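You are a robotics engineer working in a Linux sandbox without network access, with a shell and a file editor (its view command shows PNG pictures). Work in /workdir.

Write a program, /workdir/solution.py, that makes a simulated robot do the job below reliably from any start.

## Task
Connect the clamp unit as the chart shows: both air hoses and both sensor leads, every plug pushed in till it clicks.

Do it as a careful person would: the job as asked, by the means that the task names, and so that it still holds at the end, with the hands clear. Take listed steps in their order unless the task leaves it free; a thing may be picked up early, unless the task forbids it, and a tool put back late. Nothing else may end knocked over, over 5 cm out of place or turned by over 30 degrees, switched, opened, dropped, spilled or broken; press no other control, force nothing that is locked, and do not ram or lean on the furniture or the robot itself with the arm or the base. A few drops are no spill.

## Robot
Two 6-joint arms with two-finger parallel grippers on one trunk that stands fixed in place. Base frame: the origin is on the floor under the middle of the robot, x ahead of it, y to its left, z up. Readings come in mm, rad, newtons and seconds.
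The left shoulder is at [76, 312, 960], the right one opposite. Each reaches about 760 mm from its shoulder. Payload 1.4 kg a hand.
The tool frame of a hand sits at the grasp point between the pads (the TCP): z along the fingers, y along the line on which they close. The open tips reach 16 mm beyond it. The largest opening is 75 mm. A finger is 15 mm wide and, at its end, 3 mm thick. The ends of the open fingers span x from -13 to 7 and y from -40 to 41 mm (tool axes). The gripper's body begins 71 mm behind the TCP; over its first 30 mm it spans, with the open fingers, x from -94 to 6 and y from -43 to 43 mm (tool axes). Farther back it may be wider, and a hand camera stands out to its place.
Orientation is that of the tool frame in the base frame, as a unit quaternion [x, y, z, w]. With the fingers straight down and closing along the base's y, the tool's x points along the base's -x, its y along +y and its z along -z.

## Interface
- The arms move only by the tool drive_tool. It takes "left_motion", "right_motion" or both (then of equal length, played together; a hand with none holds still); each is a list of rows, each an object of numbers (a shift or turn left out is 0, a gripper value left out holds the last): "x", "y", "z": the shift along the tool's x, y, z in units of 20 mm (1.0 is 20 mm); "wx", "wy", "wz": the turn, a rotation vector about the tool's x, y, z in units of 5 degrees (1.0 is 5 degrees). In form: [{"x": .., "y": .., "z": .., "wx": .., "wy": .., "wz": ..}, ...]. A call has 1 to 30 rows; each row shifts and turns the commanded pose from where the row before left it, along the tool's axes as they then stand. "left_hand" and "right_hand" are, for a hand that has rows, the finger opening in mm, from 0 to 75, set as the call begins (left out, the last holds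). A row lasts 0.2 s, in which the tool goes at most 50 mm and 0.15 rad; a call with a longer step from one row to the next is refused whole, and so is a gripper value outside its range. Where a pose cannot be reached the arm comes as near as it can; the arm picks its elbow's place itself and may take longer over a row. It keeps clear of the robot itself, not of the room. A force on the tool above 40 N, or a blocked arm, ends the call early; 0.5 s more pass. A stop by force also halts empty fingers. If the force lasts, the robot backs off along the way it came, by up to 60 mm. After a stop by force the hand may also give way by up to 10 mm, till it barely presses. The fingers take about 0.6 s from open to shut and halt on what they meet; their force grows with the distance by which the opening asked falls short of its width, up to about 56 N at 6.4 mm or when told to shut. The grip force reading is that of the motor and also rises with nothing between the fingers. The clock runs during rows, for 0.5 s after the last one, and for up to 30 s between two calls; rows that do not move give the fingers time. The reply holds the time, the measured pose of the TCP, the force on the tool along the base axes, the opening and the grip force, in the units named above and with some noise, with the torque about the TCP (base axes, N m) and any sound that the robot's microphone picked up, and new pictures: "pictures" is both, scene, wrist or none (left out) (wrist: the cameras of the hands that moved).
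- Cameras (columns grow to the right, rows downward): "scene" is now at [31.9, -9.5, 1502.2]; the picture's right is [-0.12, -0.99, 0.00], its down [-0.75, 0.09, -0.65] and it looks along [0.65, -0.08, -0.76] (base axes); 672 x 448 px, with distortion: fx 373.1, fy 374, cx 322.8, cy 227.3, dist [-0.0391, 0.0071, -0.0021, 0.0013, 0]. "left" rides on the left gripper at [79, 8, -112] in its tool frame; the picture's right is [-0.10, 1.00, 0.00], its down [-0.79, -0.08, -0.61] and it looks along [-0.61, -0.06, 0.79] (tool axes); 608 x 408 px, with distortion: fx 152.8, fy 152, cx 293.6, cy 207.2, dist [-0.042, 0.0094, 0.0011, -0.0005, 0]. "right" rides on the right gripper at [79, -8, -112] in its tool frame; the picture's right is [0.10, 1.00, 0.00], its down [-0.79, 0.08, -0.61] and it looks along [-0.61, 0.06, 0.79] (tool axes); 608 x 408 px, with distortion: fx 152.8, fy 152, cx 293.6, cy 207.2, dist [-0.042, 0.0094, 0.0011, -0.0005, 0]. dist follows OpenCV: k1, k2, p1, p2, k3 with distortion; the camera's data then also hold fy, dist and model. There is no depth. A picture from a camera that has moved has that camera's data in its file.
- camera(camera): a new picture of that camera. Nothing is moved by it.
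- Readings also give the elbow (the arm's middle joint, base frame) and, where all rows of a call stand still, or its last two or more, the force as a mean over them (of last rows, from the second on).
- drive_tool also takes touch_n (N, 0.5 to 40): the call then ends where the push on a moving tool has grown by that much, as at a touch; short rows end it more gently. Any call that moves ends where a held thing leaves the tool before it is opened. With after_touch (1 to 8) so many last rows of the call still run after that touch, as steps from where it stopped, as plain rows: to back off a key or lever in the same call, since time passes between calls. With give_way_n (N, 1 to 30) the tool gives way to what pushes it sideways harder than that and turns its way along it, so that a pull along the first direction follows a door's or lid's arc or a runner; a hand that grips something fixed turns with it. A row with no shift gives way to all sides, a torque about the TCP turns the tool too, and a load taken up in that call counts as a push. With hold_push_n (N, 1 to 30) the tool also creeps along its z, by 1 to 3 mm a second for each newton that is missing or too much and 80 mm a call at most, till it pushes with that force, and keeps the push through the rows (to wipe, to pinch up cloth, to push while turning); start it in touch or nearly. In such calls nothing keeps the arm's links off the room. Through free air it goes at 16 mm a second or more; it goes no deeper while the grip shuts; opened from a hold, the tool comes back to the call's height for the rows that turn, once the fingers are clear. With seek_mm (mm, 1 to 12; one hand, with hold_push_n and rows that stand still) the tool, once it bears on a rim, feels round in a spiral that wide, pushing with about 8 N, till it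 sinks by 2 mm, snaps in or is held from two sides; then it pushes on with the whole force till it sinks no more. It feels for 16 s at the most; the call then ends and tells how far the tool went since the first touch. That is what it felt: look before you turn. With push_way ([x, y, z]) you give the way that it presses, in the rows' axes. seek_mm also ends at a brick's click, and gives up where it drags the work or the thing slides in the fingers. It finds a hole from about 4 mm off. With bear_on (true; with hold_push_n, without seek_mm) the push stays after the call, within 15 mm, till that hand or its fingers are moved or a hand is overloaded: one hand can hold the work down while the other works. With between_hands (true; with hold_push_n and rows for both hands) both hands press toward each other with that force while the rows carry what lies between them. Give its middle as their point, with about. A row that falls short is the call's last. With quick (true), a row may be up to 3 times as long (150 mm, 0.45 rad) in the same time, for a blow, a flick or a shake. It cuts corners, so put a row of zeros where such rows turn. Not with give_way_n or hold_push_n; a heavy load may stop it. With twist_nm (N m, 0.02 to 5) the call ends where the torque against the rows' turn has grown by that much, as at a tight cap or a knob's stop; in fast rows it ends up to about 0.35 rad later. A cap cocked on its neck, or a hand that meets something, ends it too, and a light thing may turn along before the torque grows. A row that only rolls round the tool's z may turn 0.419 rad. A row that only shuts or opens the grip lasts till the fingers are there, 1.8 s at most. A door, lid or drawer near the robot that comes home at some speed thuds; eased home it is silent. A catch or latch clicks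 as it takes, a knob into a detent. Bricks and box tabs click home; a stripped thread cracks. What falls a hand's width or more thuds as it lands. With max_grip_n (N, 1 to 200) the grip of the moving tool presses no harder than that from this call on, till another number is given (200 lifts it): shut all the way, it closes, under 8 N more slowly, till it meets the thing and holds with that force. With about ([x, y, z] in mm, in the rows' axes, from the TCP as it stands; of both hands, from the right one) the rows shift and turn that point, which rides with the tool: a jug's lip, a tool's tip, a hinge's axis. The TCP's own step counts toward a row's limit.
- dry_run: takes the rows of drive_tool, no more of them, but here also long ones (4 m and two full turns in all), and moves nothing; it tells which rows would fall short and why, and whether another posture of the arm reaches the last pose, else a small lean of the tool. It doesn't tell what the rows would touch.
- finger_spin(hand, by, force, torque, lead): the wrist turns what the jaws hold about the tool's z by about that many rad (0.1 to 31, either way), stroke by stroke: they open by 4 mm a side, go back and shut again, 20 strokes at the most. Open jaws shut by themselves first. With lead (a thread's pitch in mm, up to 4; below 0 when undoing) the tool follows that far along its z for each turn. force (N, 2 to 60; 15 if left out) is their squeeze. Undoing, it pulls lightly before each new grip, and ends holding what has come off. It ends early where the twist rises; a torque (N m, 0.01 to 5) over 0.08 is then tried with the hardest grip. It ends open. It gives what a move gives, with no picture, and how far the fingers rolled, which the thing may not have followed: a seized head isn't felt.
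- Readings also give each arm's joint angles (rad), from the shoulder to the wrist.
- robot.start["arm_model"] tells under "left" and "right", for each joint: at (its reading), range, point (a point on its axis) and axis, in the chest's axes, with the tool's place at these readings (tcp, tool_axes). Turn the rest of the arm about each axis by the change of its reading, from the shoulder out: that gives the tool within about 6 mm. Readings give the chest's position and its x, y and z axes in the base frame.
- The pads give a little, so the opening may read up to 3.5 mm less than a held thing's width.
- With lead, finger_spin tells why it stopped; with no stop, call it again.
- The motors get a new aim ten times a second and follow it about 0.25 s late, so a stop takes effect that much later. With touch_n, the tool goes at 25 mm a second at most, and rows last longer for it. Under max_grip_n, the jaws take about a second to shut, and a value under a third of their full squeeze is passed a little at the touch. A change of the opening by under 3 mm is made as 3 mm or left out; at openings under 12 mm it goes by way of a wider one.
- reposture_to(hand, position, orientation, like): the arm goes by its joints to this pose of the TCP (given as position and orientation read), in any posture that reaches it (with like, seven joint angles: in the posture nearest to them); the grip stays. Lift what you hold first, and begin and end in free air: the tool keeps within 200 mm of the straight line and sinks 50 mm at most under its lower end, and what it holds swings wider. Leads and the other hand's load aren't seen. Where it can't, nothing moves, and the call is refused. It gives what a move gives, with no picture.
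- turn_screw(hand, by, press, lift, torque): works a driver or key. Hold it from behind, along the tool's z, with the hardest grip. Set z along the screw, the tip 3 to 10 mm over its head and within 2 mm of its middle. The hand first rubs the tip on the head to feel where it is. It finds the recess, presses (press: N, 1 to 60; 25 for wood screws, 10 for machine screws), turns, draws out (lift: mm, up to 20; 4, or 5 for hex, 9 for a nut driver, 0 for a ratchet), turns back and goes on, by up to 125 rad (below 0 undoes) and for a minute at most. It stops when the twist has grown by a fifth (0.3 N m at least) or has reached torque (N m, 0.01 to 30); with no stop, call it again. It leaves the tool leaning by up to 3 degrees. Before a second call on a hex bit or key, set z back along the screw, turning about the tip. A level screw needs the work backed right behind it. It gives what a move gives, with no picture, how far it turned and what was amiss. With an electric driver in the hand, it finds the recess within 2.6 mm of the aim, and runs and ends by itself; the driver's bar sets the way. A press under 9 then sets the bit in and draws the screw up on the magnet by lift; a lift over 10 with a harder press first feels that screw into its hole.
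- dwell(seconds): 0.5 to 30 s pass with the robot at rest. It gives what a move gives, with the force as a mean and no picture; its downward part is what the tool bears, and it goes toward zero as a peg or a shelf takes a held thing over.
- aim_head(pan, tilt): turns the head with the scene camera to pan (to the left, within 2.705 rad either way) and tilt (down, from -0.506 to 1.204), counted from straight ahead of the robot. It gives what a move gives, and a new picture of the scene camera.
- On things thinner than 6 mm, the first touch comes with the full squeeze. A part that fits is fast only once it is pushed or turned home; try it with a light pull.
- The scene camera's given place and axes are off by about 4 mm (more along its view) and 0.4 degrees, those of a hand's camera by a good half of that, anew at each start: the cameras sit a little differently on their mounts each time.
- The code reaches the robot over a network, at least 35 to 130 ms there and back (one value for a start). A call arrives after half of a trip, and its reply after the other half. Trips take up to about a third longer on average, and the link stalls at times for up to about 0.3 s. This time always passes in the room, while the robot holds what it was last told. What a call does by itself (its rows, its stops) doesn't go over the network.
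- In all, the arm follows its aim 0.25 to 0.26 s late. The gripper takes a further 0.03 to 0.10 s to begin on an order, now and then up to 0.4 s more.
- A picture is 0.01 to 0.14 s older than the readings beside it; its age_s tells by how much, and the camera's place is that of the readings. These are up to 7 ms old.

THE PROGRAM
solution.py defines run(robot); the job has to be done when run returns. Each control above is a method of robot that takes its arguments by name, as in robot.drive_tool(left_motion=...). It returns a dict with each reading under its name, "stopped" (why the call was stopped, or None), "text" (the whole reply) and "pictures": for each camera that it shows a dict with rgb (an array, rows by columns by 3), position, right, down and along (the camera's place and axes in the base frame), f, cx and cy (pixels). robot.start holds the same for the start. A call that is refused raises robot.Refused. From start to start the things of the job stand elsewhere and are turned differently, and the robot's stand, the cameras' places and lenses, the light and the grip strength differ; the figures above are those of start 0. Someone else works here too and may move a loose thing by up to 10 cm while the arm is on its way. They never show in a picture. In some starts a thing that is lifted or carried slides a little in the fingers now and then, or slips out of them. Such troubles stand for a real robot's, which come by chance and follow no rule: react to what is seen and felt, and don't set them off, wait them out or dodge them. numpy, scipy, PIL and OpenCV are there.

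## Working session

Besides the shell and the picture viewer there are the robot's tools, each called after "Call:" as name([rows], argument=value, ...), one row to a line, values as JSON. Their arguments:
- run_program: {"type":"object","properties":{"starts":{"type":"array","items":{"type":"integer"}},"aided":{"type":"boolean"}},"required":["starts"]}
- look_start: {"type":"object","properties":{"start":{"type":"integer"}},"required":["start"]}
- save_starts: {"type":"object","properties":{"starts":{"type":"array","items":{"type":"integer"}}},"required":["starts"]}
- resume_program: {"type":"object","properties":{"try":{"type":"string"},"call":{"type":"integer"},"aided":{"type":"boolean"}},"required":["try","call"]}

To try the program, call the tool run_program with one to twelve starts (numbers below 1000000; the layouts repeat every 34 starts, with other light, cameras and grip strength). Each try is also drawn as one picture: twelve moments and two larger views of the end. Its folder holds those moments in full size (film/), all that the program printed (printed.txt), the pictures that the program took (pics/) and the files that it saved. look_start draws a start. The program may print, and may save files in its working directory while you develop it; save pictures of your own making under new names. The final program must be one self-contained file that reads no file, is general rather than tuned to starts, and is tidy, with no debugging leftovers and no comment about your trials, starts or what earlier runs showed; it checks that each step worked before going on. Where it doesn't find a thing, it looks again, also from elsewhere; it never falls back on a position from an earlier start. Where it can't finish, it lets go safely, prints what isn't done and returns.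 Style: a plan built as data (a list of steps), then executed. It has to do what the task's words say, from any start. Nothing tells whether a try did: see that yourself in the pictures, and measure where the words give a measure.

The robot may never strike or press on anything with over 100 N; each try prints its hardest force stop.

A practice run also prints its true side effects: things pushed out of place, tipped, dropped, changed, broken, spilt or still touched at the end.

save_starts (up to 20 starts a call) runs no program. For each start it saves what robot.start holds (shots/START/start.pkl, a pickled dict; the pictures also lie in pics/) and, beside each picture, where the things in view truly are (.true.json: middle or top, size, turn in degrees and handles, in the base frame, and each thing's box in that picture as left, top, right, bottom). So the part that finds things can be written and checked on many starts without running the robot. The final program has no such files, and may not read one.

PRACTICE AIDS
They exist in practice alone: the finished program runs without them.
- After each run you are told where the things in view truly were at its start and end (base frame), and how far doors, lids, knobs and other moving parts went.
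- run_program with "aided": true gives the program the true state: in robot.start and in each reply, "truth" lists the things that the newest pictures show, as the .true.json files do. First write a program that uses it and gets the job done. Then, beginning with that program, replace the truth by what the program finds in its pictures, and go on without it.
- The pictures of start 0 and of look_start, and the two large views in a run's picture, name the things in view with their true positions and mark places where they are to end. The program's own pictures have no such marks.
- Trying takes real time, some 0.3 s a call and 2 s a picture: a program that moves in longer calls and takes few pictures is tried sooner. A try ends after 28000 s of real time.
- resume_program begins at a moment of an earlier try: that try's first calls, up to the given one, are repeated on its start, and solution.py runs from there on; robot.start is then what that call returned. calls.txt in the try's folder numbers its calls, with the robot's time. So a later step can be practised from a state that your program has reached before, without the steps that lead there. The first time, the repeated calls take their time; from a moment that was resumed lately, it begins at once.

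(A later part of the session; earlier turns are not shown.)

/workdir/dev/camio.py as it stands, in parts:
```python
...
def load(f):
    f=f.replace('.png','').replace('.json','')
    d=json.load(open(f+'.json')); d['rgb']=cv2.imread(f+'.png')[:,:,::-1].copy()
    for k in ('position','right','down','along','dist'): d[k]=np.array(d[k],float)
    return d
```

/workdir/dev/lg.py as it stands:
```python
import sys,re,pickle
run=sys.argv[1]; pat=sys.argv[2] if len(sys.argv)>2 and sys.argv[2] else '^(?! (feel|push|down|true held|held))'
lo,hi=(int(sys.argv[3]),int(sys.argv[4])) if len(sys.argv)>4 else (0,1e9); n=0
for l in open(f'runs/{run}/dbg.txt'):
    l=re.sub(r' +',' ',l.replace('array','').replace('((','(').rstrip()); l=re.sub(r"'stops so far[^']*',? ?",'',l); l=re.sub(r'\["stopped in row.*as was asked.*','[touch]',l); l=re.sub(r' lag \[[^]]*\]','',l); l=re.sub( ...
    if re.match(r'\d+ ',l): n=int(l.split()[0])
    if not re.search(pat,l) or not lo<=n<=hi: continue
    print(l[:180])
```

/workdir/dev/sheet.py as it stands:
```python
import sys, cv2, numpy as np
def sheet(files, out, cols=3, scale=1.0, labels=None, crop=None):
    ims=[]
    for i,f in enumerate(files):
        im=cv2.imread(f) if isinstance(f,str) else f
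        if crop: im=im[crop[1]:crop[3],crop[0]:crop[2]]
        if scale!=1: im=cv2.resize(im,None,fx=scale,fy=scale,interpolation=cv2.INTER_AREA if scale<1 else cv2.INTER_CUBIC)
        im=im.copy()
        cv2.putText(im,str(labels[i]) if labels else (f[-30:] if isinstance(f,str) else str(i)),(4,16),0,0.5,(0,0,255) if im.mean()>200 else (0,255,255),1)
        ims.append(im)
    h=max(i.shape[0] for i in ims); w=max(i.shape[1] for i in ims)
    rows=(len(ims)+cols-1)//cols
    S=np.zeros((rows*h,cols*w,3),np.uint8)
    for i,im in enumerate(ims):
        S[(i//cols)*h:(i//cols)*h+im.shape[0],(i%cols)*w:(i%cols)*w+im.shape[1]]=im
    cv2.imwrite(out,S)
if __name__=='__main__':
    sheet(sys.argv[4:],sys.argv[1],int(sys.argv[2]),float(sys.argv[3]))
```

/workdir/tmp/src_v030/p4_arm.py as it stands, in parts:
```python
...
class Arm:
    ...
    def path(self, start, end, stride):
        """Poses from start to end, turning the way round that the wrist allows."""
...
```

```bash
cd /workdir && cat src/p5_plan.py
```

```text
# ---------------------------------------------------------------- choosing grips and places

Grip = namedtuple("Grip", "arm backward lean skew")
OPENING = 35.0
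HOVER = 65.0
FINGER_HEEL = np.array([5.5, 0.0, 16.0])  # what meets the bench first
FINGER_SLICES = [(16, -8.5, 2), (5, -14.5, 4), (-4, -21, 5.5), (-13, -27, 7.5), (-22, -33, 11), (-30, -38, 14),
                 (-40, -45, 18), (-50, -52, 22), (-60, -62, 26), (-72, -94, 26)]  # z, the least x, the thickness
BACK_WALL = (200, 330, -800, 800, 0, 900)
LOOP_DEPTH = 170.0  # how far the bend of a lead that lies in a U is behind its plugs
LOOP_WIDTH = 90.0
PLUG_ENDS = np.array([(TIP, 0, 0), (-24, 0, 0)])
TURNING_Y = 405.0
LEANS = {False: (28, 35, 42), True: (14, 21, 28, 35, 42)}  # degrees, forward and backward; the first is the best
DRAW = 80.0  # how much shorter a straight lead gets from side to side as one end is bent to its socket
SPAN = 285.0  # how far to the side of that socket its other plug then lies


def socket_at(name):
    return np.array(SOCKETS[name][0], float)


def before_socket(name, depth):
    """The pose of a plug whose tip is that deep in the socket."""
    return pose(socket_at(name) + (depth - TIP) * EX)


def hand_for(plug, grip, height=0.0):
    """The hand's pose with its fingers round a lying plug, or that much higher."""
    heading = heading_of(plug[:3, 0]) + np.pi * grip.backward + grip.skew
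    rotation = attitude(heading, grip.lean)
    place = plug[:3, 3] - 6 * grip.backward * plug[:3, 0] - rotation @ FINGER_TIP
    place[2] = plug[2, 3] - PLUG_RADIUS - (rotation @ FINGER_HEEL)[2] + height
    return pose(place, rotation)


def hand_points(mount):
    """Points all over the hand, its fingers open round a plug."""
    finger = np.array([(x, OPENING / 2 + y, z) for z, front, thick in FINGER_SLICES
                       for x in np.linspace(front, 6.5, 4) for y in (0, thick)])
    palm = np.stack(np.meshgrid(np.linspace(-94, 6, 5), np.linspace(-43, 43, 5), (-71, -100, -140)), -1)
    camera = mount[:3, 3] + np.stack(np.meshgrid(*[(-17, 0, 17)] * 3), -1)
    return np.vstack([finger, finger * MIRROR, palm.reshape(-1, 3), camera.reshape(-1, 3)])


def obstacles(taken):
    """Boxes round the unit, the chart, the wall and the leads in the taken sockets, each with how far it yields."""
    plugs = [box for _, y, z in map(socket_at, taken)
             for box in ((-44, 0, y - 7, y + 7, z - 7, z + 7, 0), (-70, -44, y - 5, y + 5, z - 12, z + 5, 4))]
    return np.vstack([*[(*box, 0) for box in (*BOXES, CHART, BACK_WALL)], *plugs])


def clearance(points, boxes):
    points = np.asarray(points, float)[:, None]
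    return (norm(np.maximum(np.maximum(boxes[:, 0:6:2] - points, points - boxes[:, 1:6:2]), 0)) + boxes[:, 6]).min()


def grip_cost(plug, grip, boxes):
    """How awkward the grip is: infinite where the hand cannot get there."""
    free = clearance(carry(hand_for(plug, grip), hand_points(grip.arm.mount)), boxes)
    if free < 4:
        return np.inf
    room = min(grip.arm.solve(hand_for(plug, grip, height))[1] for height in (0, HOVER))
    if room < 0.05:
        return np.inf
    again = sum((grip.lean == other.lean) + (grip.skew == other.skew) for place, other in grip.arm.missed
                if grip.backward == other.backward and norm(place - plug[:3, 3]) < 25)
    return ((grip.lean / DEG - LEANS[grip.backward][0]) / (8 + 12 * grip.backward) + abs(grip.skew) / (6 * DEG)
            + max(0, 16 - free) ** 2 / 16 + max(0, 0.2 - room) * 15 + 1.2 * again)


def grips(arms, backward):
    return [Grip(arm, backward, lean * DEG, skew * DEG)
            for arm in arms for lean in LEANS[backward] for skew in (0, -9, 9, -18, 18, -27, 27)]


def cheapest(options):
    return min(options, key=lambda option: option[0])


def best_grip(plug, socket, arms, boxes):
    """The cost and the grip with which the plug can be taken and put into the socket."""
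    best = (np.inf, None)
    for grip in grips(arms, False):
        if abs(grip.skew) / (6 * DEG) < best[0]:
            room = grip.arm.solve(hand_for(before_socket(socket, PIN_LENGTH), grip._replace(skew=0)))[1]
            cost = grip_cost(plug, grip, boxes) + max(0, 0.3 - room) * 15 if room > 0.06 else np.inf
            best = cheapest([best, (cost, grip)])
    return best


def in_loop(plug, partner):
    """Whether the two plugs lie side by side, the lead between them in a U."""
    return partner is not None and plug[:3, 0] @ partner[:3, 0] > -0.2 and norm(plug[:3, 3] - partner[:3, 3]) < 220


def partner_side(plug, partner):
    return np.sign(carry(inverse(plug), partner[:3, 3])[1])


def other_socket(lead, socket):
    return next(name for name in lead.sockets if name != socket)


def socket_cost(lead, plug, partner, socket, taken):
    """Of a lead with both ends loose, how bad it is to begin by putting this plug into that socket."""
    y, other = socket_at(socket)[1], socket_at(other_socket(lead, socket))[1]
    if in_loop(plug, partner):
        # With the left plug in the left socket, its partner comes down clear of the other leads.
        return 0 if partner_side(plug, partner) < 0 and y > other else 25
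    middle = partner[1, 3] if partner is not None else plug[1, 3] - 100 * plug[1, 0]
    if (other - y) * (middle - plug[1, 3]) <= 0:
        return 30
    left_at = y + np.sign(other - y) * SPAN
    return 7 * (abs(y) > abs(other)) + 10 * any(abs(socket_at(name)[1] - left_at) < 50 for name in taken)


def held_at(x, y, z, heading):
    return pose((x, y, z), turn(heading * EZ))


def drawn_back(plug, taken):
    """The plug just off the bench, drawn back as far as it takes to rise clear of the unit and the seated plugs."""
    column = np.array([(x, 0, z) for x in (0, 16, TIP) for z in (10, 25, 40)])
    places = [held_at(*carry(plug, -back * EX)[:2], plug[2, 3] + 10, heading_of(plug[:3, 0])) for back in range(0, 51, 5)]
    return next((place for place in places if clearance(carry(place, column), obstacles(taken)) > 17), places[0])


def route(lead, plug, partner, socket, taken):
    """The poses through which a plug goes from the bench to its socket, and those back to the bench."""
    (x, y, _), heading = plug[:3, 3], heading_of(plug[:3, 0])
    front, other = before_socket(socket, -24), other_socket(lead, socket)
    x1, y1, z1 = front[:3, 3]
    first = other not in taken

    def passes(*ys):
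        return any(min(ys) - 30 < socket_at(name)[1] < max(ys) + 30 for name in taken)

    if in_loop(plug, partner) and first:
        high = 220 if passes(y, socket_at(other)[1]) else 100
        there = [held_at(x, y, 70, heading), held_at(min(x, -30), max(y, -TURNING_Y), min(high, 120), 0),
                 held_at(x1, max(y, -TURNING_Y), high, 0), held_at(x1, y1, high, 0)]
        return there + [front], [held_at(-80, y1, z1, 0), held_at(-80, y1, 20, 0)]
    if first and abs(np.sin(heading)) > 0.7 and x < -15:
        # The lead is drawn along the unit past the socket and bent on the way back,
        # so that its far end stays where it is and is not swung over the bench's edge.
        side = np.sign(heading)
        z = 85 if passes(y, y1, y1 + side * DRAW) else z1
        bend = [held_at(-43, y1 + side * DRAW * (1 - max(0, (angle - 20) / 70) ** 1.5), z, side * (90 - angle) * DEG)
                for angle in range(0, 91, 15)]
        rest = y1 + side * (-10 if passes(y1 + side * DRAW) else DRAW)
        return [held_at(x, y, z, heading), *bend], bend[::-1] + [held_at(-60, rest, h, side * np.pi / 2) for h in (z, 20)]
    z = 150 if x > -15 and abs(y) < 340 else 95
    there = [held_at(x, y, z, heading), held_at(x1, y1, z, 0)]
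    if x > -15 and abs(y) >= 340:
        there.insert(1, held_at(-40, y, z, heading))
    return there + [front], [front, *there[::-1], held_at(x, y, 20, heading)]


def places_round(plug, arm, outline, bend, boxes):
    """Places near a plug, with their costs, at which it would lie well for the arm to take it forward."""
    for x in np.arange(-120, 121, 20):
        for y in plug[1, 3] + np.arange(-140, 141, 20):
            bearing = heading_of((x, y, 0) - arm.shoulder)
            for angle in np.array([-100, -90, -80, -55, 55, 80, 90, 100]) * DEG:
                place = lying_at((x, y), bearing + angle)
                if on_bench(carry(place, outline), 40).all() and on_bench(carry(place, bend), -30).all():
                    free = clearance(carry(place, np.vstack([outline, bend])), boxes)
                    swing = abs(wrap(bearing + angle - heading_of(plug[:3, 0])))
                    if free > 25:
                        yield norm(place[:3, 3] - plug[:3, 3]) / 100 + swing / 2 + max(0, 50 - free) / 20, place


def places_for_one(plug, arm, boxes, seats):
    """Places for a single plug. With its other end in a socket, it stays only where it points away from that."""
    for cost, place in places_round(plug, arm, PLUG_ENDS, PLUG_ENDS, boxes):
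        for name in seats:
            away = place[:3, 3] - (-110, socket_at(name)[1], 0)
            cost += 2 * abs(wrap(heading_of(away) - heading_of(place[:3, 0]))) + abs(norm(away) - 150) / 40
        yield cost, place, place


def places_for_loop(lead, plug, partner, arm, boxes):
    """Places for one plug of a U, each with its cost and with the left plug, which is to be taken then."""
    side = partner_side(plug, partner) * LOOP_WIDTH * EY
    outline = np.vstack([PLUG_ENDS + share * side for share in (0, 1, 1.4)])
    depths = (70, 120, LOOP_DEPTH) if lead.air else (70, 110)
    bend = np.array([share * side - depth * EX for depth in depths for share in (0, 1)])
    for cost, place in places_round(plug, arm, outline, bend, boxes):
        cost += (place[1, 0] * arm.side > 0) + 2 * (side[1] > 0)
        if not lead.air:
            # A soft lead is not turned as a whole: its partner must be left behind, on the far side.
            cost += max(0, place[0, 3] + 70 - partner[0, 3]) / 10 + 30 * ((place[:3, :3] @ side)[0] < 0)
        yield cost, place, place @ pose(np.maximum(side, 0))
    if abs(plug[0, 3]) > 60:  # it may first be fetched, unturned, to where there is reach and room
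        yield 6.0, lying_at((0, arm.side * 430 + side[1] / 2), np.pi), None


def best_move(plug, places, arms, boxes, server=None):
    """The cost, the grip and the place with which the plug is best laid at one of the places.

    Each place comes with its cost and with the plug, if any, that the server is to take afterward.
    """
    takes = {}
    for grip in grips(arms, True) + grips(arms, False):
        square = grip._replace(skew=0)
        takes[square] = cheapest([takes.get(square, (np.inf, None)), (grip_cost(plug, grip, boxes), grip)])
    best = (np.inf, None, None)
    for cost, place, following in sorted(places, key=lambda option: option[0])[:300]:
        if cost + cheapest(takes.values())[0] >= best[0]:
            break
        if following is not None:
            cost += grip_cost(following, grips([server], False)[0], boxes)
        for square, (more, grip) in takes.items():
            if cost + more < best[0]:
                best = cheapest([best, (cost + more + grip_cost(place, square, boxes), grip, place)])
    return best


def best_turn(lead, plug, partner, arms, taken):
    """The cost, the grip and the place with which a plug can be laid down so as to be taken forward."""
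    boxes, server = obstacles(taken), arms[int(socket_at(lead.sockets[1])[1] < 0)]
    if in_loop(plug, partner):
        places = places_for_loop(lead, plug, partner, server, boxes)
    else:
        places = places_for_one(plug, server, boxes, [name for name in lead.sockets if name in taken])
    return best_move(plug, places, arms, boxes, server)


def turning_route(plug, place):
    """The plug is turned well inside the bench's side edge, for its partner swings round it."""
    (x, y, _), heading = place[:3, 3], heading_of(place[:3, 0])
    inside = max(abs(plug[1, 3]), TURNING_Y)
    return [held_at(*plug[:2, 3], 110, heading_of(plug[:3, 0])), held_at(x, np.clip(y, -inside, inside), 110, heading),
            held_at(x, y, 110, heading), held_at(x, y, 21, heading)]


def crosses(plugs, others):
    """Whether the cable behind one of the plugs passes over or under the straight lead with the other plugs."""
    def apart(a, b, points):
        return np.prod(np.cross(b - a, points - a)[:, 2]) < 0

    ends = np.array([carry(other, (TIP + 5) * EX) for other in others] + [carry(other, -400 * EX) for other in others])[:2]
    legs = [carry(plug, np.outer((0, -130), EX)) for plug in plugs]
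    return len(others) > 0 and any(apart(*ends, leg) and apart(*leg, ends) for leg in legs)


def lifting_route(hand, place):
    """The hand's poses that lift a U clear by its inner plug, and trail the other plug to beside the place."""
    (x, y, _), (x1, y1, _) = hand[:3, 3], place[:3, 3]
    out = np.sign(y1)
    return [nudged(hand, np.r_[0, 0, 60, 0, 0, 0])] + [pose(point, attitude(0, lean * DEG)) for point, lean in (
        ((x + 30, y, 200), 35), ((x + 80, y + 30 * out, 330), 50),
        ((x1 - 50, y1 + 70 * out, 310), 55), ((x1 + 30, y1 + 40 * out, 220), 62))]
```

Call:
resume_program(try="030_start200", call=416, aided=true)

```text
start 200: the program ran to its end; ended at 1059 s after 227 calls; force stops 1, the hardest at 40 N; side effects: none; picture: runs/033_start200/film.png
truly, at the start (base frame, mm): blue air hose middle [636.0, 456.0, 744.0]; blue hose plug middle [546.0, 508.0, 747.0], turned -99.0 degrees; blue hose plug middle [534.0, 433.0, 747.0], turned -99.0 degrees; black air hose middle [338.0, 168.0, 744.0]; black hose plug middle [334.0, 358.0, 747.0], turned 1.0 degrees; black hose plug middle [342.0, -21.0, 747.0], turned 1.0 degrees; yellow sensor lead middle [392.0, -230.0, 744.0]; yellow sensor plug middle [395.0, -41.0, 747.0], turned -1.0 degrees; yellow sensor plug middle [392.0, -419.0, 748.0], turned -4.0 degrees; green sensor lead middle [432.0, -349.0, 744.0]; green sensor plug middle [335.0, -311.0, 747.0], turned -89.0 degrees; green sensor plug middle [336.0, -387.0, 747.0], turned -90.0 degrees
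truly, at the end (base frame, mm): blue air hose middle [354.0, 201.0, 781.0]; blue hose plug middle [450.0, 155.0, 790.0], turned 89.0 degrees; blue hose plug middle [450.0, 245.0, 790.0], turned 90.0 degrees; black air hose middle [360.0, 187.0, 782.0]; black hose plug middle [450.0, 295.0, 790.0], turned -89.0 degrees; black hose plug middle [449.0, 80.0, 790.0], turned 90.0 degrees; yellow sensor lead middle [362.0, -97.0, 775.0]; yellow sensor plug middle [449.0, 10.0, 790.0], turned -89.0 degrees; yellow sensor plug middle [449.0, -209.0, 790.0], turned -92.0 degrees; green sensor lead middle [340.0, -136.0, 761.0]; green sensor plug middle [405.0, -231.0, 749.0], turned 73.0 degrees; green sensor plug middle [449.0, -85.0, 790.0], turned 90.0 degrees
In the step connect: the plug did not click into socket X3
In the step connect: the right arm: stopped in row 4 (right hand): the force on the tool passed its limit at 40 N (the readings are from after the stop); the commanded pose is now the measured one
seated ['OPEN', '2', 'SWITCH', 'X2', '4', 'SHUT', 'PART']
```

```bash
cd /workdir && python3 dev/lg.py 033_start200 'push|front|held|between|found|eased|plan|tilt|TROUBLE|hover|touch' | cut -c1-200 | head -150
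```

```text
 found green lead [([-52.5, -271.7, 7.2, -0.1, -18.9]), 0.95), ([-159.9, -149.3, 7.2, -0.4, -137.3]), 0.8), ([-96., -254.7, 7.2, -0.1, 156.3]), 0.77)]
plan green lead X3 right F [-52.5 -271.7 7.2 -0.1 -18.9] 42.0 27.0 [7.52]
9 hover 0.66 at [-69.46 -268.72 80.58] F [1.0, 0.1, 1.0] w 34.6 0.1
 found green lead [([-51., -269.3, 8.1, 2.1, -25.7]), 0.96)]
 tilt 9.9 0.97
12 touch 0.52 sunk -0.6 at [-64.53 -272.69 16.12] F [-3.6, -1.3, 6.1] w 34.6 0.1 [touch]
 between [-54.4 -270.2 10.7 9.9 -18.9] miss [-0.7 1.1 3.4 0.1 -0.1 0.4]
 held [-4.27 0. 10.43] [-0.6 -0. 0.8]
18 front 0.56 tip [-11.27 0.07 1.68] at [-53.7 -274.68 53.89] F [-0.3, 0.5, 0.9] w 12.7 52.1
 true held [-2. 7. -1.] 93.0 96
 push 6 [1.72 -1.56 0.9] [-2.53 0.71 -2.92] [0. 0.1 0.2]
 push 8 [2.06 -0.55 1.38] [-3.84 -0.03 -4.72] [-0.2 0.2 -0.]
 push 10 [2.36 -0.95 1.38] [-4.88 -0.15 -4.71] [-0.2 0.2 -0.]
 push 12 [2.09 -1.59 1.] [-6.2 -0.21 -2.69] [-0.1 0.1 0.]
 eased [0.7 -1.07 -1.21] [-4.6 0.09 4.96] False
41 front 0.54 tip [-10.34 0.58 3.43] at [-53. -274.03 55.8] F [-1.4, -0.1, 0.2] w 12.7 51.9
 true held [-3. 6. -1.] 93.0 96
 push 6 [-1.45 -0.72 1.52] [-3.37 0.2 1.03] [0. -0.2 0.1]
 push 8 [-1.47 -0.52 2.56] [-8.05 -1.36 1.07] [0. 0.1 0.1]
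 push 10 [-1.34 -1.48 3.03] [-9.46 0.56 0.1] [-0.1 0.2 0.]
 push 12 [-1.64 -1.07 3.13] [-12.47 -0.61 0.66] [-0.1 0.2 0.]
 eased [-4.61 -2.84 -1.87] [0.18 -0.05 -0.19] False
63 front 0.53 tip [-9.57 1.64 0.89] at [-51.74 -274.25 53.02] F [-0.8, 0.3, 0.8] w 12.7 52.2
 true held [-3. 7. -1.] 93.0 96
 push 6 [1.11 -0.29 -0.12] [-7.62 -0.02 0.27] [-0.3 0.3 0.]
 push 8 [1.2 0.14 0.32] [-9.1 -0.65 0.28] [-0.1 0.1 -0.]
 push 10 [1.5 0. 0.22] [-8.12 -0.29 0.12] [-0. 0.1 0.]
 push 12 [1.8 -0.49 0.62] [-9.63 0.35 0.24] [0.2 0.1 -0.1]
 eased [2.04 0.73 -0.51] [-0.32 0.1 -1.69] False
79 front 0.56 tip [-10.82 -0.89 5.35] at [-52.96 -276.33 57.88] F [-1.1, 0.5, 0.6] w 12.7 51.9
 true held [-3. 7. -1.] 93.0 96
 push 6 [-2.04 -0.77 2.89] [-3.46 0.34 -0.93] [0.1 -0.4 -0.]
 push 8 [-2.01 0.21 3.56] [-5.92 -0.06 1.32] [0.1 -0. -0.1]
 push 10 [-2.27 0.23 3.96] [-10.28 -0.63 0.67] [0.1 0.2 -0.]
 push 12 [-2.12 -1.14 4.36] [-12.05 0.11 -0.5] [0. 0.2 0.1]
 eased [-2.85 -0.3 1.35] [0.08 0.19 -0.86] False
TROUBLE 104 the plug did not click into socket X3
 found green lead [([-57.3, -260.5, 7.2, -0.1, -13.6]), 0.95), ([-163.9, -143.7, 7.2, -0.2, -137.4]), 0.81), ([-101.5, -247.5, 7.2, 0., 162.4]), 0.79)]
plan green lead X3 right F [-57.3 -260.5 7.2 -0.1 -13.6] 42.0 0.0 [10.75 22.85]
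107 hover 0.63 at [-73.55 -254.11 79.64] F [-0.6, 0.3, 1.2] w 34.6 0.1
 found green lead [([-54.7, -259.3, 7.6, 1.9, -14.6]), 0.96)]
 tilt 10.2 0.97
110 touch 0.48 sunk -1.0 at [-67.45 -256.68 16.45] F [-6.0, -0.4, 10.1] w 34.6 0.0 [touch]
 between [-58.7 -258.6 10.7 10.2 -13.7] miss [-1.7 0.6 3.6 0.6 0.5 0.2]
 held [-3.35 0. 9.56] [-0.6 0. 0.8]
116 front 0.55 tip [-11.62 -0.07 0.73] at [-52.79 -275.53 53.79] F [-0.5, 0.4, -0.5] w 12.7 52.0
 true held [-5. 7. -1.] 91.0 92
 push 6 [3.48 0.28 1.18] [-6.07 -0.71 2.12] [0.3 0.2 0.]
 push 8 [5.59 -0.93 2.39] [-5.08 0.81 -2.25] [-0.2 0.3 0.1]
 push 10 [6.46 1.22 2.89] [-6.66 -0.34 -3.53] [-0.1 0.3 -0.1]
 push 12 [6.73 -0.19 2.62] [-6.35 -0.62 -2.64] [-0. 0.2 0.]
 push 15 [7.37 -0.81 2.6] [-8.59 -0.16 -1.45] [0.1 0.1 0.2]
 push 18 [7.41 -1.16 2.4] [-9.9 1.07 1.11] [-0.1 0.1 0.1]
 push 21 [7.19 -0.4 2.22] [-11.96 -0.22 2.16] [-0.2 -0. -0.1]
 push 23 [7.06 -0.67 2.12] [-13.12 0.25 3.07] [-0.3 -0. 0.]
 push 25 [6.67 -0.7 1.61] [-16. 0.06 8.18] [-0.2 -0.2 -0.1]
 eased [7.98 -0.67 0.12] [-0.41 1.67 2.91] False
145 front 0.55 tip [-7.33 0.69 6.84] at [-48.59 -274. 59.03] F [-1.9, -0.2, 1.1] w 12.7 52.2
 true held [-5. 7. -2.] 91.0 94
146 front 0.55 tip [-8.02 -1.64 4.3] at [-49.16 -276.64 56.71] F [-0.9, 0.4, 1.4] w 12.7 51.7
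 true held [-5. 7. -2.] 90.0 93
 push 6 [3. -0.67 1.36] [-4.1 1.63 1.91] [0. -0.5 0.1]
 push 8 [4.52 -0.01 2.52] [-4.17 0.35 -2.17] [-0.1 0.1 -0.2]
 push 10 [5.14 0.16 3.38] [-6.19 -0.44 -4.2] [-0.3 0.5 -0.1]
 push 12 [6.57 0.18 3.51] [-5.52 -0.91 -5.37] [-0.1 0.4 0.]
 push 15 [7.08 0.34 3.52] [-7.38 -0.36 -4.27] [0. 0.1 0.1]
 push 18 [7.33 -0.73 3.42] [-7.62 0.85 -4.32] [-0. 0.1 0.2]
 push 21 [7.58 -0.63 2.93] [-9.81 0.66 -1.68] [-0. -0.1 0.2]
 push 23 [7.63 0.09 2.74] [-9.1 -0.79 1.57] [-0.1 0. 0.]
 push 25 [7.71 -0.44 2.73] [-12.15 0.51 0.4] [-0.2 -0.1 0.1]
 push 25 [6.91 0.41 2.73] [-14.74 -0.69 8.16] [-0.4 3.1 0.1]
 push 25 [6.4 -0.49 4.66] [-17.59 -0.22 9.11] [-0.5 6.9 0.2]
 eased [7.69 1.68 5.05] [-3.31 -0.35 -0.02] False
173 front 0.53 tip [-10.62 1.3 0.02] at [-51.66 -274.12 53.] F [-1.3, 0.6, 0.8] w 12.7 52.0
 true held [-5. 7. -4.] 88.0 86
 push 6 [-0.54 -0.17 -3.39] [-6.59 -0.79 2.15] [0. -0.3 -0.1]
 push 8 [0.42 -0.48 -1.98] [-5.91 -0.35 -1.1] [0.1 0.1 0.1]
 push 10 [0.02 -1.46 -1.51] [-9.96 -0.61 -1.67] [0. 0.2 0.2]
 push 12 [-0.42 -2. -2.38] [-10.63 0.02 2.68] [0.1 0.1 0.3]
 eased [-0. -1.33 -4.75] [-1.43 0.27 1.02] False
196 front 0.56 tip [-10.91 0.24 5.55] at [-51.86 -275.58 58.57] F [-0.6, 0.3, 0.1] w 12.5 52.0
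 true held [-4. 7. -3.] 88.0 86
 push 6 [3.65 0.78 6.38] [-4.75 0.06 -0.75] [-0.1 0.3 -0.2]
 push 8 [3.78 0.7 6.38] [-5.61 -0.29 0.17] [-0.1 0.3 -0.1]
 push 10 [4.71 0.27 7.98] [-7.95 0.17 -3.29] [-0. 0.3 -0.1]
 push 12 [4.59 0.88 7.16] [-9. -0.79 -0.63] [-0.1 0.1 -0.2]
 push 15 [5.97 -0.25 7.27] [-8.07 -0.09 -2.26] [0. -0.1 0.1]
 push 18 [5.92 -0.49 6.97] [-8.3 0.77 -1.07] [0.1 -0.1 0.1]
 push 21 [6.15 -0.04 6.75] [-8.72 -0.22 1.92] [0. -0. 0.1]
 push 23 [5.72 -0.14 6.76] [-14.38 -0.3 6.16] [0. 0.1 0.1]
 eased [5.98 0.64 4.96] [-3.48 -0.22 3.44] False
TROUBLE 219 the right arm: stopped in row 4 (right hand): the force on the tool passed its limit at 40 N (the readings are from after the stop); the commanded pose is now the measu
```

```bash
cd /workdir && cat dev/dbg.py && cat dev/pic.py && python3 dev/lg.py 033_start200 '.' 110 146 | cut -c1-200 | head -70; ls runs/033_start200 runs/033_start200/pics | head -60
```

```text
# ================= development only
import pickle as _pk, time as _tm
np.set_printoptions(precision=2, suppress=True, linewidth=200)
_LOG = []
def say(*a):
    with open('dbg.txt', 'a') as f: print(*a, file=f)
def deg6(e): return np.round(np.asarray(e) * [1, 1, 1, 1 / DEG, 1 / DEG, 1 / DEG], 1)
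class Spy:
    def __init__(s, robot): s.r = robot; s.start = robot.start; s.Refused = robot.Refused; s.n = 0; s.truth = robot.start.get('truth')
    def __getattr__(s, name):
        def call(**k):
            rep = getattr(s.r, name)(**k); s.n += 1
            if rep.get('truth'): s.truth = rep['truth']
            _LOG.append((name, k, {a: b for a, b in rep.items() if a != 'pictures'}))
            for c, p in rep.get('pictures', {}).items():
                _pk.dump({a: b for a, b in p.items() if a != 'rgb'}, open(f'c{s.n:03d}_{c}.pk', 'wb'))
            return rep
        return call
def dump_log(): _pk.dump(_LOG, open('log.pkl', 'wb'))
def extra(rep): return [l for l in rep['text'].split('\n') if not any(l.startswith(p) for p in ('left_', 'right_', 'chest', 'head', 'time_s', 'left joints', 'right joints'))]
def show(arm, tag=''):
    r = arm.reply
    say(arm.robot.n, tag, 't', r['time_s'], 'at', arm.where[:3, 3], 'lag', deg6(gap(arm.command, arm.read)), 'F', arm.reading('contact_force'), 'w', arm.reading('width'), arm.reading('gripper_force'), extra(r))
def true_plugs(robot, unit, colour):
    return [(carry(inverse(unit), t['centre']), t['yaw'], t['tilt']) for t in robot.truth if 'plug' in t['name'] and colour in t['name']]
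def p5(p): return np.round(np.r_[p[:3,3],-np.arcsin(p[2,0])/DEG,heading_of(p[:,0])/DEG],1)
def say_truth(job, lead):
    if job.robot.truth: say('   truth', [(np.round(c), y, t) for c, y, t in true_plugs(job.robot, job.unit, lead.name.split()[0])])
def say_held(job, view, held):
    if job.robot.truth:
        P = view.hand @ held
        c = [(carry(inverse(job.unit), t['centre']), t['yaw'], t['tilt']) for t in job.robot.truth if 'plug' in t['name']]
        if c:
            c = min(c, key=lambda t: norm(t[0] - P[:3, 3])); say('   true held', np.round(c[0] - carry(P, 4.5 * EX)), c[1], c[2])
"""pic.py RUN cols scale n1 n2 ... : the pictures of these calls (or 'scene' for all head pictures), cropped."""
import glob,os,sys,cv2
sys.path.insert(0,'dev')
from sheet import sheet
def index(run):
    run='runs/'+run; pics={c:sorted(glob.glob(f'{run}/pics/*_{c}.png'),key=lambda f:int(os.path.basename(f).split('_')[0]))[1:] for c in ('left','right','scene')}; m={}
    for f in sorted(glob.glob(f'{run}/c*.pk'),key=lambda f:int(os.path.basename(f)[1:].split('_')[0])):
        n,c=os.path.basename(f)[1:-3].split('_'); m[int(n)]=pics[c].pop(0)
    return m
def crop(f):
    im=cv2.imread(f)
    return im[110:330,90:590] if 'scene' in f else cv2.resize(cv2.rotate(im,cv2.ROTATE_180)[110:290,170:460],None,fx=1.22,fy=1.22,interpolation=cv2.INTER_CUBIC)
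if __name__=='__main__':
    ims=[];lab=[]
    for a in sys.argv[3:]:
        if 'start' in a: m=index(a); run=a; continue
        for n in ([k for k in m if 'scene' in m[k]] if a=='scene' else [max(k for k in m if 'scene' in m[k] and k<=int(a[1:]))] if a[0]=='s' else [int(a)]):
            ims.append(crop(m[n])); lab.append(run[9:]+':'+str(n))
    sheet(ims,'tmp/a.png',int(sys.argv[1]),float(sys.argv[2]),lab)
110 touch 0.48 sunk -1.0 at [-67.45 -256.68 16.45] F [-6.0, -0.4, 10.1] w 34.6 0.0 [touch]
 between [-58.7 -258.6 10.7 10.2 -13.7] miss [-1.7 0.6 3.6 0.6 0.5 0.2]
111 shut at [-66.75 -255.88 16.35] F [0.1, 0.2, 2.1] w 12.7 51.9
 drawn back [-58.1 -258.1 21.6 -0. -13.9]
 held [-3.35 0. 9.56] [-0.6 0. 0.8]
116 front 0.55 tip [-11.62 -0.07 0.73] at [-52.79 -275.53 53.79] F [-0.5, 0.4, -0.5] w 12.7 52.0
 true held [-5. 7. -1.] 91.0 92
 feel [-9.34 -0.24 1.78] [-1.15 0.13 0.61]
 feel [-7.88 1.81 0.2] [-0.78 -0.23 0.62]
 feel [-5.91 0.73 1.08] [-1.01 -0.16 0.7]
 feel [-3.96 0.54 0.78] [-1.27 0.17 0.78]
 feel [-1.96 -0.74 -0.18] [-1.09 0.1 0.06]
 feel [-1.57 -1.3 -0.28] [-0.13 0.54 0.34]
 feel [-0.95 -1.2 0.4] [-0.57 0.03 -1.18]
 feel [-1.78 1.22 -1.26] [-0.66 -0.25 1.01]
 feel [-0.54 -0.02 -0.5] [0.15 0.36 -0.17]
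 feel [-0.43 0.28 -0.17] [-0.47 0.22 -0.7]
 feel [1.79 -0.09 1.7] [0.05 0.4 -1.55]
 feel [1.72 -0.39 0.93] [-2.21 0.25 -0.23]
 feel [2.5 0.32 0.71] [-5.37 -0.64 3.3]
 push 6 [3.48 0.28 1.18] [-6.07 -0.71 2.12] [0.3 0.2 0.]
 push 8 [5.59 -0.93 2.39] [-5.08 0.81 -2.25] [-0.2 0.3 0.1]
 push 10 [6.46 1.22 2.89] [-6.66 -0.34 -3.53] [-0.1 0.3 -0.1]
 push 12 [6.73 -0.19 2.62] [-6.35 -0.62 -2.64] [-0. 0.2 0.]
 push 15 [7.37 -0.81 2.6] [-8.59 -0.16 -1.45] [0.1 0.1 0.2]
 push 18 [7.41 -1.16 2.4] [-9.9 1.07 1.11] [-0.1 0.1 0.1]
 push 21 [7.19 -0.4 2.22] [-11.96 -0.22 2.16] [-0.2 -0. -0.1]
 push 23 [7.06 -0.67 2.12] [-13.12 0.25 3.07] [-0.3 -0. 0.]
 push 25 [6.67 -0.7 1.61] [-16. 0.06 8.18] [-0.2 -0.2 -0.1]
 eased [7.98 -0.67 0.12] [-0.41 1.67 2.91] False
145 front 0.55 tip [-7.33 0.69 6.84] at [-48.59 -274. 59.03] F [-1.9, -0.2, 1.1] w 12.7 52.2
 true held [-5. 7. -2.] 91.0 94
146 front 0.55 tip [-8.02 -1.64 4.3] at [-49.16 -276.64 56.71] F [-0.9, 0.4, 1.4] w 12.7 51.7
 true held [-5. 7. -2.] 90.0 93
 feel [-6.16 -1.3 3.52] [-1.08 0.26 0.84]
 feel [-4.39 -1.7 3.32] [-1.24 -0.09 0.89]
 feel [-2.76 -0.95 2.81] [-1.11 0.27 0.08]
 feel [-0.55 -0.02 3.91] [-1.01 -0.2 0.49]
 feel [-0.28 2.64 1.83] [-1.55 -0.23 0.61]
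 feel [0.97 0.5 2.23] [-0.86 0.09 -0.15]
 feel [1.07 1.43 1.26] [-1.73 -0.27 0.02]
 feel [1.48 0.87 0.95] [-2.17 -0.13 1.51]
 feel [2.73 -0.07 1.14] [-3.89 -0.64 1.22]
 push 6 [3. -0.67 1.36] [-4.1 1.63 1.91] [0. -0.5 0.1]
 push 8 [4.52 -0.01 2.52] [-4.17 0.35 -2.17] [-0.1 0.1 -0.2]
 push 10 [5.14 0.16 3.38] [-6.19 -0.44 -4.2] [-0.3 0.5 -0.1]
 push 12 [6.57 0.18 3.51] [-5.52 -0.91 -5.37] [-0.1 0.4 0.]
 push 15 [7.08 0.34 3.52] [-7.38 -0.36 -4.27] [0. 0.1 0.1]
 push 18 [7.33 -0.73 3.42] [-7.62 0.85 -4.32] [-0. 0.1 0.2]
 push 21 [7.58 -0.63 2.93] [-9.81 0.66 -1.68] [-0. -0.1 0.2]
 push 23 [7.63 0.09 2.74] [-9.1 -0.79 1.57] [-0.1 0. 0.]
 push 25 [7.71 -0.44 2.73] [-12.15 0.51 0.4] [-0.2 -0.1 0.1]
 push 25 [6.91 0.41 2.73] [-14.74 -0.69 8.16] [-0.4 3.1 0.1]
 push 25 [6.4 -0.49 4.66] [-17.59 -0.22 9.11] [-0.5 6.9 0.2]
 eased [7.69 1.68 5.05] [-3.31 -0.35 -0.02] False
runs/033_start200:
c001_scene.pk
c002_left.pk
c003_left.pk
c005_right.pk
c006_right.pk
c008_scene.pk
c009_right.pk
c012_right.pk
c013_right.pk
c015_right.pk
c018_right.pk
c041_right.pk
c063_right.pk
c079_right.pk
c106_scene.pk
c107_right.pk
c110_right.pk
c111_right.pk
c113_right.pk
c116_right.pk
c145_right.pk
c146_right.pk
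c173_right.pk
c196_right.pk
c226_scene.pk
calls.txt
dbg.txt
film
film.png
log.pkl
pics
printed.txt
solution.py

runs/033_start200/pics:
468_scene.json
468_scene.png
469_left.json
469_left.png
469_right.json
469_right.png
470_scene.json
470_scene.png
471_left.json
471_left.png
472_left.json
472_left.png
474_right.json
474_right.png
475_right.json
475_right.png
477_scene.json
477_scene.png
478_right.json
478_right.png
481_right.json
481_right.png
482_right.json
482_right.png
```

```bash
cd /workdir && python3 - <<'EOF'
import glob,os,sys,cv2
sys.path.insert(0,'dev')
from sheet import sheet
fs=sorted(glob.glob('runs/033_start200/pics/*.png'))
print([os.path.basename(f) for f in fs])
def crop(f):
    im=cv2.imread(f)
    return cv2.resize(im[150:330,330:560],None,fx=2,fy=2,interpolation=cv2.INTER_CUBIC) if 'scene' in f else cv2.resize(cv2.rotate(im,cv2.ROTATE_180)[90:290,190:440],None,fx=1.8,fy=1.8,interpolation=cv2.INTER_CUBIC)
sel=[f for f in fs if int(os.path.basename(f)[:3]) in (477,478,481,487,575,576,579,585,695)]
sheet([crop(f) for f in sel],'tmp/a.png',3,1.0,[os.path.basename(f) for f in sel])
EOF
```

```text
['468_scene.png', '469_left.png', '469_right.png', '470_scene.png', '471_left.png', '472_left.png', '474_right.png', '475_right.png', '477_scene.png', '478_right.png', '481_right.png', '482_right.png', '484_right.png', '487_right.png', '511_right.png', '533_right.png', '550_right.png', '578_scene.png', '579_right.png', '582_right.png', '583_right.png', '585_right.png', '588_right.png', '618_right.png', '619_right.png', '647_right.png', '670_right.png', '701_scene.png']
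```

```bash
cd /workdir && python3 - <<'EOF'
import glob,os,sys,cv2
sys.path.insert(0,'dev')
from sheet import sheet
fs=sorted(glob.glob('runs/033_start200/pics/*.png'))
def crop(f):
    im=cv2.imread(f)
    return cv2.resize(im[150:330,330:560],None,fx=2,fy=2,interpolation=cv2.INTER_CUBIC) if 'scene' in f else cv2.resize(cv2.rotate(im,cv2.ROTATE_180)[90:290,190:440],None,fx=1.8,fy=1.8,interpolation=cv2.INTER_CUBIC)
sel=[f for f in fs if int(os.path.basename(f)[:3]) in (477,478,481,487,578,579,582,588,701)]
sheet([crop(f) for f in sel],'tmp/a.png',3,1.0,[os.path.basename(f) for f in sel])
EOF
```

```text
(no output)
```

View /workdir/tmp/a.png

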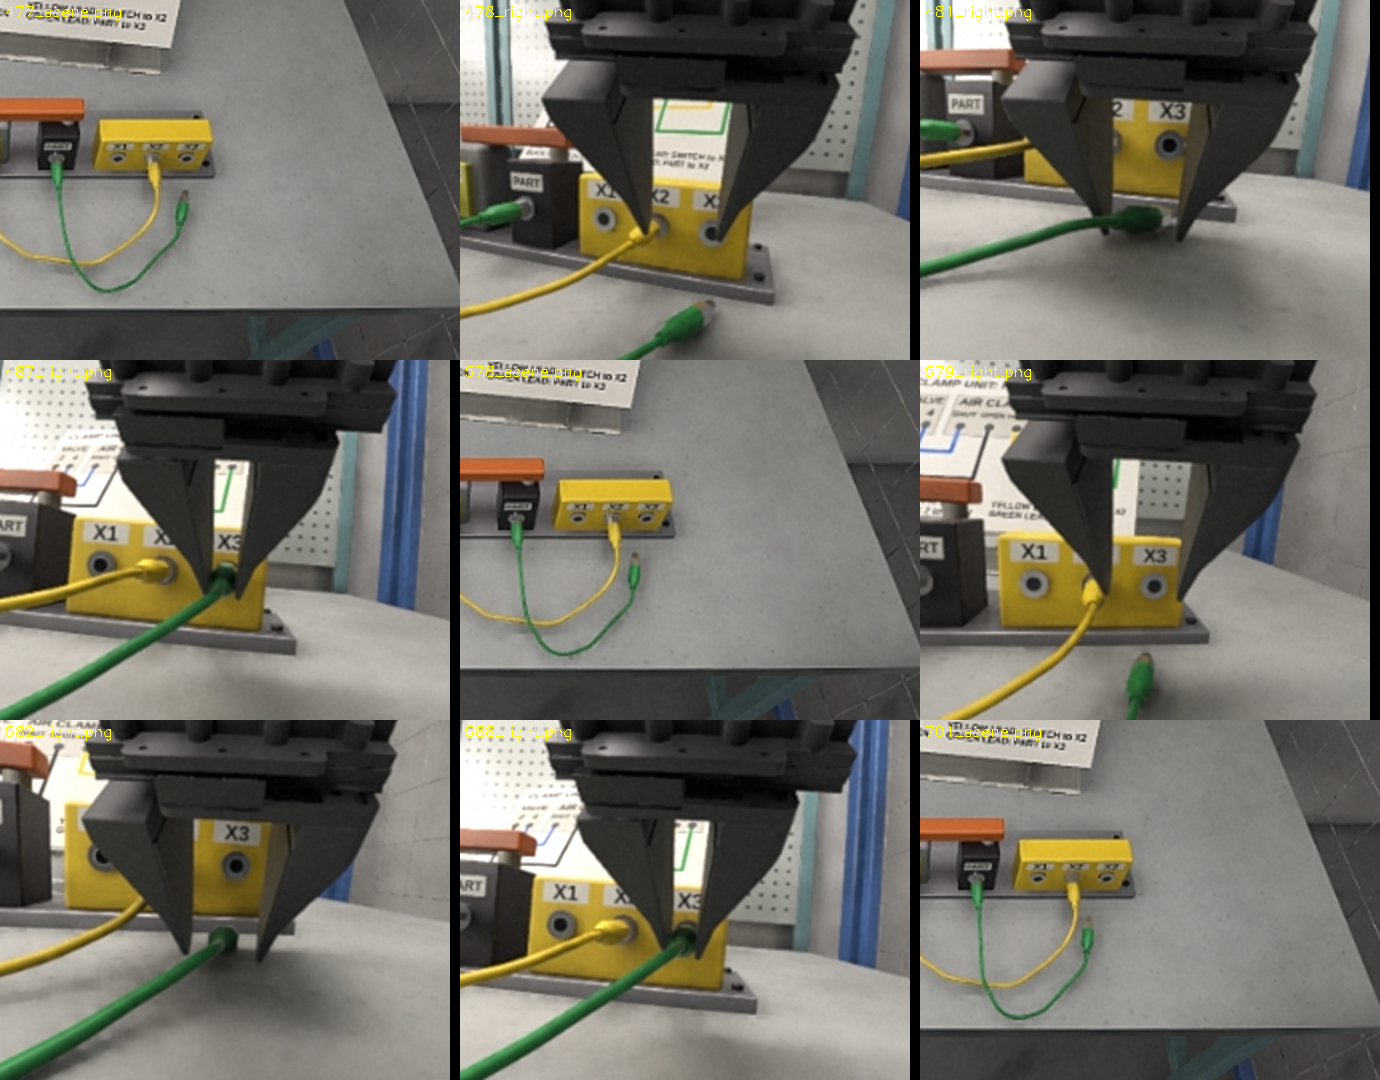

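```bash
cd /workdir && python3 - <<'EOF'
import pickle,numpy as np
np.set_printoptions(precision=2,suppress=True,linewidth=200)
L=pickle.load(open('runs/033_start200/log.pkl','rb'))
for i in list(range(128,146))+list(range(205,222)):
    n,k,r=L[i-1]
    rows=k.get('right_motion',[])
    tot=np.sum([[x.get(a,0) for a in ('x','y','z','wx','wy','wz')] for x in rows],0)*[20,20,20,5,5,5] if rows else None
    print(i,len(rows),tot,np.array(r['right_position']),np.array(r.get('right_mean force') or r['right_contact_force']),np.array(r['right_joint angles']),r['stopped'])
print(pickle.load(open('shots/30/start.pkl','rb'))['arm_model']['right']['range'])
EOF
```

```text
128 3 [-0.86  0.06  1.84 -0.05  0.05 -0.08] [ 423.6 -256.1  793.2] [-2.21  0.26 -0.23] [ 0.18  0.35  0.    2.65 -0.77  1.74  0.12] None
129 3 [-1.1   0.24  1.66 -0.05 -0.17 -0.07] [ 425.  -255.5  792.9] [-5.37 -0.62  3.3 ] [ 0.18  0.35  0.    2.65 -0.78  1.74  0.11] None
130 6 [-12.65  -0.37   2.09   0.27  -2.87   0.56] [ 426.1 -255.5  793.1] [-6.07 -0.69  2.12] [ 0.18  0.36  0.    2.65 -0.78  1.74  0.11] None
131 6 [-13.21  -0.56   2.34   0.24  -2.7    0.62] [ 428.  -256.7  794.2] [-5.08  0.83 -2.25] [ 0.18  0.36  0.    2.65 -0.79  1.73  0.11] None
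132 5 [-6.88  2.49  1.66 -0.59 -1.19  0.19] [ 429.2 -254.7  794.7] [-6.66 -0.32 -3.53] [ 0.18  0.36  0.    2.64 -0.78  1.73  0.11] None
133 4 [ 0.62 -1.    0.6   0.33  0.41  0.01] [ 429.4 -256.   794.5] [-6.35 -0.6  -2.64] [ 0.18  0.36  0.    2.64 -0.78  1.73  0.11] None
134 4 [ 0.54 -1.71  0.66  0.4   0.31 -0.03] [ 430.5 -256.5  794.6] [-8.59 -0.13 -1.45] [ 0.18  0.36  0.    2.63 -0.77  1.73  0.11] None
135 4 [ 0.45 -0.66  0.66 -0.03  0.17 -0.05] [ 430.8 -256.9  794.4] [-9.9   1.11  1.11] [ 0.17  0.36  0.    2.63 -0.77  1.73  0.11] None
136 4 [ 0.04  2.38  0.62 -0.78  0.1  -0.02] [ 431.  -256.3  794.3] [-11.96  -0.18   2.16] [ 0.17  0.36  0.    2.63 -0.76  1.72  0.11] None
137 4 [ 0.43 -0.69  0.66  0.28  0.08 -0.06] [ 431.1 -256.5  794.2] [-13.12   0.3    3.07] [ 0.17  0.36  0.    2.63 -0.76  1.72  0.11] None
138 4 [ 0.33  0.44  0.65 -0.08  0.06 -0.12] [ 431.3 -256.6  793.8] [-16.     0.12   8.18] [ 0.17  0.36  0.    2.63 -0.76  1.72  0.11] None
139 5 [-7.34  1.07  0.63  0.   -1.72  0.19] [ 431.9 -256.4  794.6] [-15.16  -0.49   3.88] [ 0.17  0.36  0.    2.62 -0.76  1.73  0.11] None
140 8 [23.89 -3.25 -5.52  0.6   5.18 -1.08] [ 431.1 -256.5  793.8] [-10.43   0.07   3.52] [ 0.17  0.36  0.    2.62 -0.76  1.73  0.11] None
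141 7 [22.92 -1.92 -5.08  0.09  4.76 -0.93] [ 429.5 -256.6  792.5] [-0.4   1.67  2.91] [ 0.17  0.36  0.    2.63 -0.76  1.72  0.11] None
142 5 [  8.71  -0.47 -10.95   0.     0.    -0.  ] [ 410.2 -257.6  786.5] [ 1.3  0.2 -1.6] [ 0.18  0.34  0.    2.69 -0.78  1.73  0.11] None
143 3 [  0.76   7.35 -10.71  -1.45  -1.56  -0.06] [ 398.8 -252.9  790.4] [ 1.1 -0.6 -1.3] [ 0.2   0.3   0.    2.74 -0.79  1.74  0.11] None
144 5 [-8.72 -2.37  4.39  0.88 -1.43  1.15] [ 407.  -252.6  795.9] [-0.73 -0.24  1.21] [ 0.2   0.3   0.    2.73 -0.82  1.74  0.11] None
145 4 [-1.2  -2.72  3.55  0.89  0.45  0.57] [ 414.  -254.5  798.1] [-1.34 -0.11  0.77] [ 0.2   0.32  0.    2.71 -0.82  1.76  0.12] None
205 3 [-0.81 -0.22  1.9  -0.08  0.07 -0.07] [ 425.3 -255.9  797.1] [-4.99 -0.06  3.59] [ 0.18  0.33  0.    2.65 -0.76  1.74  0.12] None
206 6 [-15.2    1.17   2.37  -0.05  -3.17   0.53] [ 426.2 -255.8  798.3] [-4.75  0.08 -0.75] [ 0.18  0.33  0.    2.65 -0.76  1.74  0.11] None
207 5 [-8.3   1.02  1.63  0.04 -1.55  0.41] [ 426.5 -255.8  798.3] [-5.61 -0.27  0.17] [ 0.18  0.33  0.    2.65 -0.76  1.74  0.11] None
208 6 [-12.78   0.58   2.54   0.19  -2.52   0.52] [ 427.9 -256.2  799.9] [-7.95  0.2  -3.29] [ 0.18  0.33  0.    2.64 -0.75  1.74  0.11] None
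209 4 [ 3.97 -0.01 -0.2  -0.04  1.08 -0.11] [ 428.  -255.7  799.2] [-9.   -0.76 -0.63] [ 0.18  0.33  0.    2.64 -0.74  1.74  0.11] None
210 4 [-3.29 -1.51  1.27  0.64 -0.61  0.22] [ 429.2 -256.6  799.5] [-8.07 -0.06 -2.26] [ 0.18  0.33  0.    2.63 -0.73  1.74  0.11] None
211 4 [ 0.44 -0.35  0.65 -0.02 -0.    0.02] [ 429.2 -256.8  799.2] [-8.3   0.8  -1.07] [ 0.18  0.33  0.    2.63 -0.73  1.74  0.11] None
212 4 [ 0.2   1.68  0.61 -0.67 -0.04  0.09] [ 429.5 -256.4  798.9] [-8.72 -0.19  1.92] [ 0.18  0.33  0.    2.63 -0.74  1.74  0.11] None
213 4 [ 0.49 -0.69  0.65  0.07  0.09  0.01] [ 430.2 -256.5  798.8] [-14.38  -0.25   6.16] [ 0.18  0.34  0.    2.63 -0.74  1.74  0.11] None
214 5 [-6.16 -0.14  0.71  0.11 -1.23  0.2 ] [ 430.5 -256.6  799.2] [-15.67   0.49   3.26] [ 0.18  0.34  0.    2.63 -0.74  1.74  0.11] None
215 8 [27.13 -1.67 -6.18 -0.04  5.93 -1.15] [ 429.1 -255.9  798.2] [-6.67 -0.49  2.08] [ 0.18  0.34  0.    2.63 -0.74  1.73  0.11] None
216 6 [15.32 -2.48 -3.28  0.65  3.16 -0.59] [ 428.3 -255.9  797.3] [-3.48 -0.21  3.44] [ 0.18  0.34  0.    2.63 -0.74  1.73  0.11] None
217 5 [  8.5   -0.62 -11.11  -0.     0.     0.  ] [ 412.1 -257.8  794.8] [ 1.   0.1 -1.2] [ 0.18  0.31  0.    2.69 -0.76  1.74  0.11] None
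218 12 [44.58 28.12 -1.87  8.37 -0.64  7.05] [ 382.7 -229.7  759.1] [0.3 0.5 2.1] [ 0.4   0.47  0.    2.73 -0.87  2.05  0.38] None
219 8 [28.09  0.19 20.88  0.    0.    0.  ] [ 388.2 -229.3  755.3] [ 0.   0.4 -1.1] [ 0.4   0.53  0.    2.72 -0.96  2.06  0.38] stopped in row 4 (right hand): the force on the tool passed its limit at 40 N (the readings are from after the stop); the commanded pose is now the measured one
220 2 [ 0.16  0.09 -0.06  0.03  0.02 -0.02] [ 388.1 -229.4  755.1] [ 0.   0.1 -0.6] [ 0.4   0.53  0.    2.72 -0.96  2.06  0.38] None
221 2 [0. 0. 0. 0. 0. 0.] [ 388.1 -229.4  755.1] [-0.17 -0.02 -0.67] [ 0.4   0.53  0.    2.72 -0.96  2.06  0.38] None
[[-2.58309, 3.01942], [-1.53589, 2.05949], [0.0, 0.0], [0.03491, 3.05433], [-1.53589, 1.53589], [0.03491, 3.10669], [-2.05949, 2.05949]]
```

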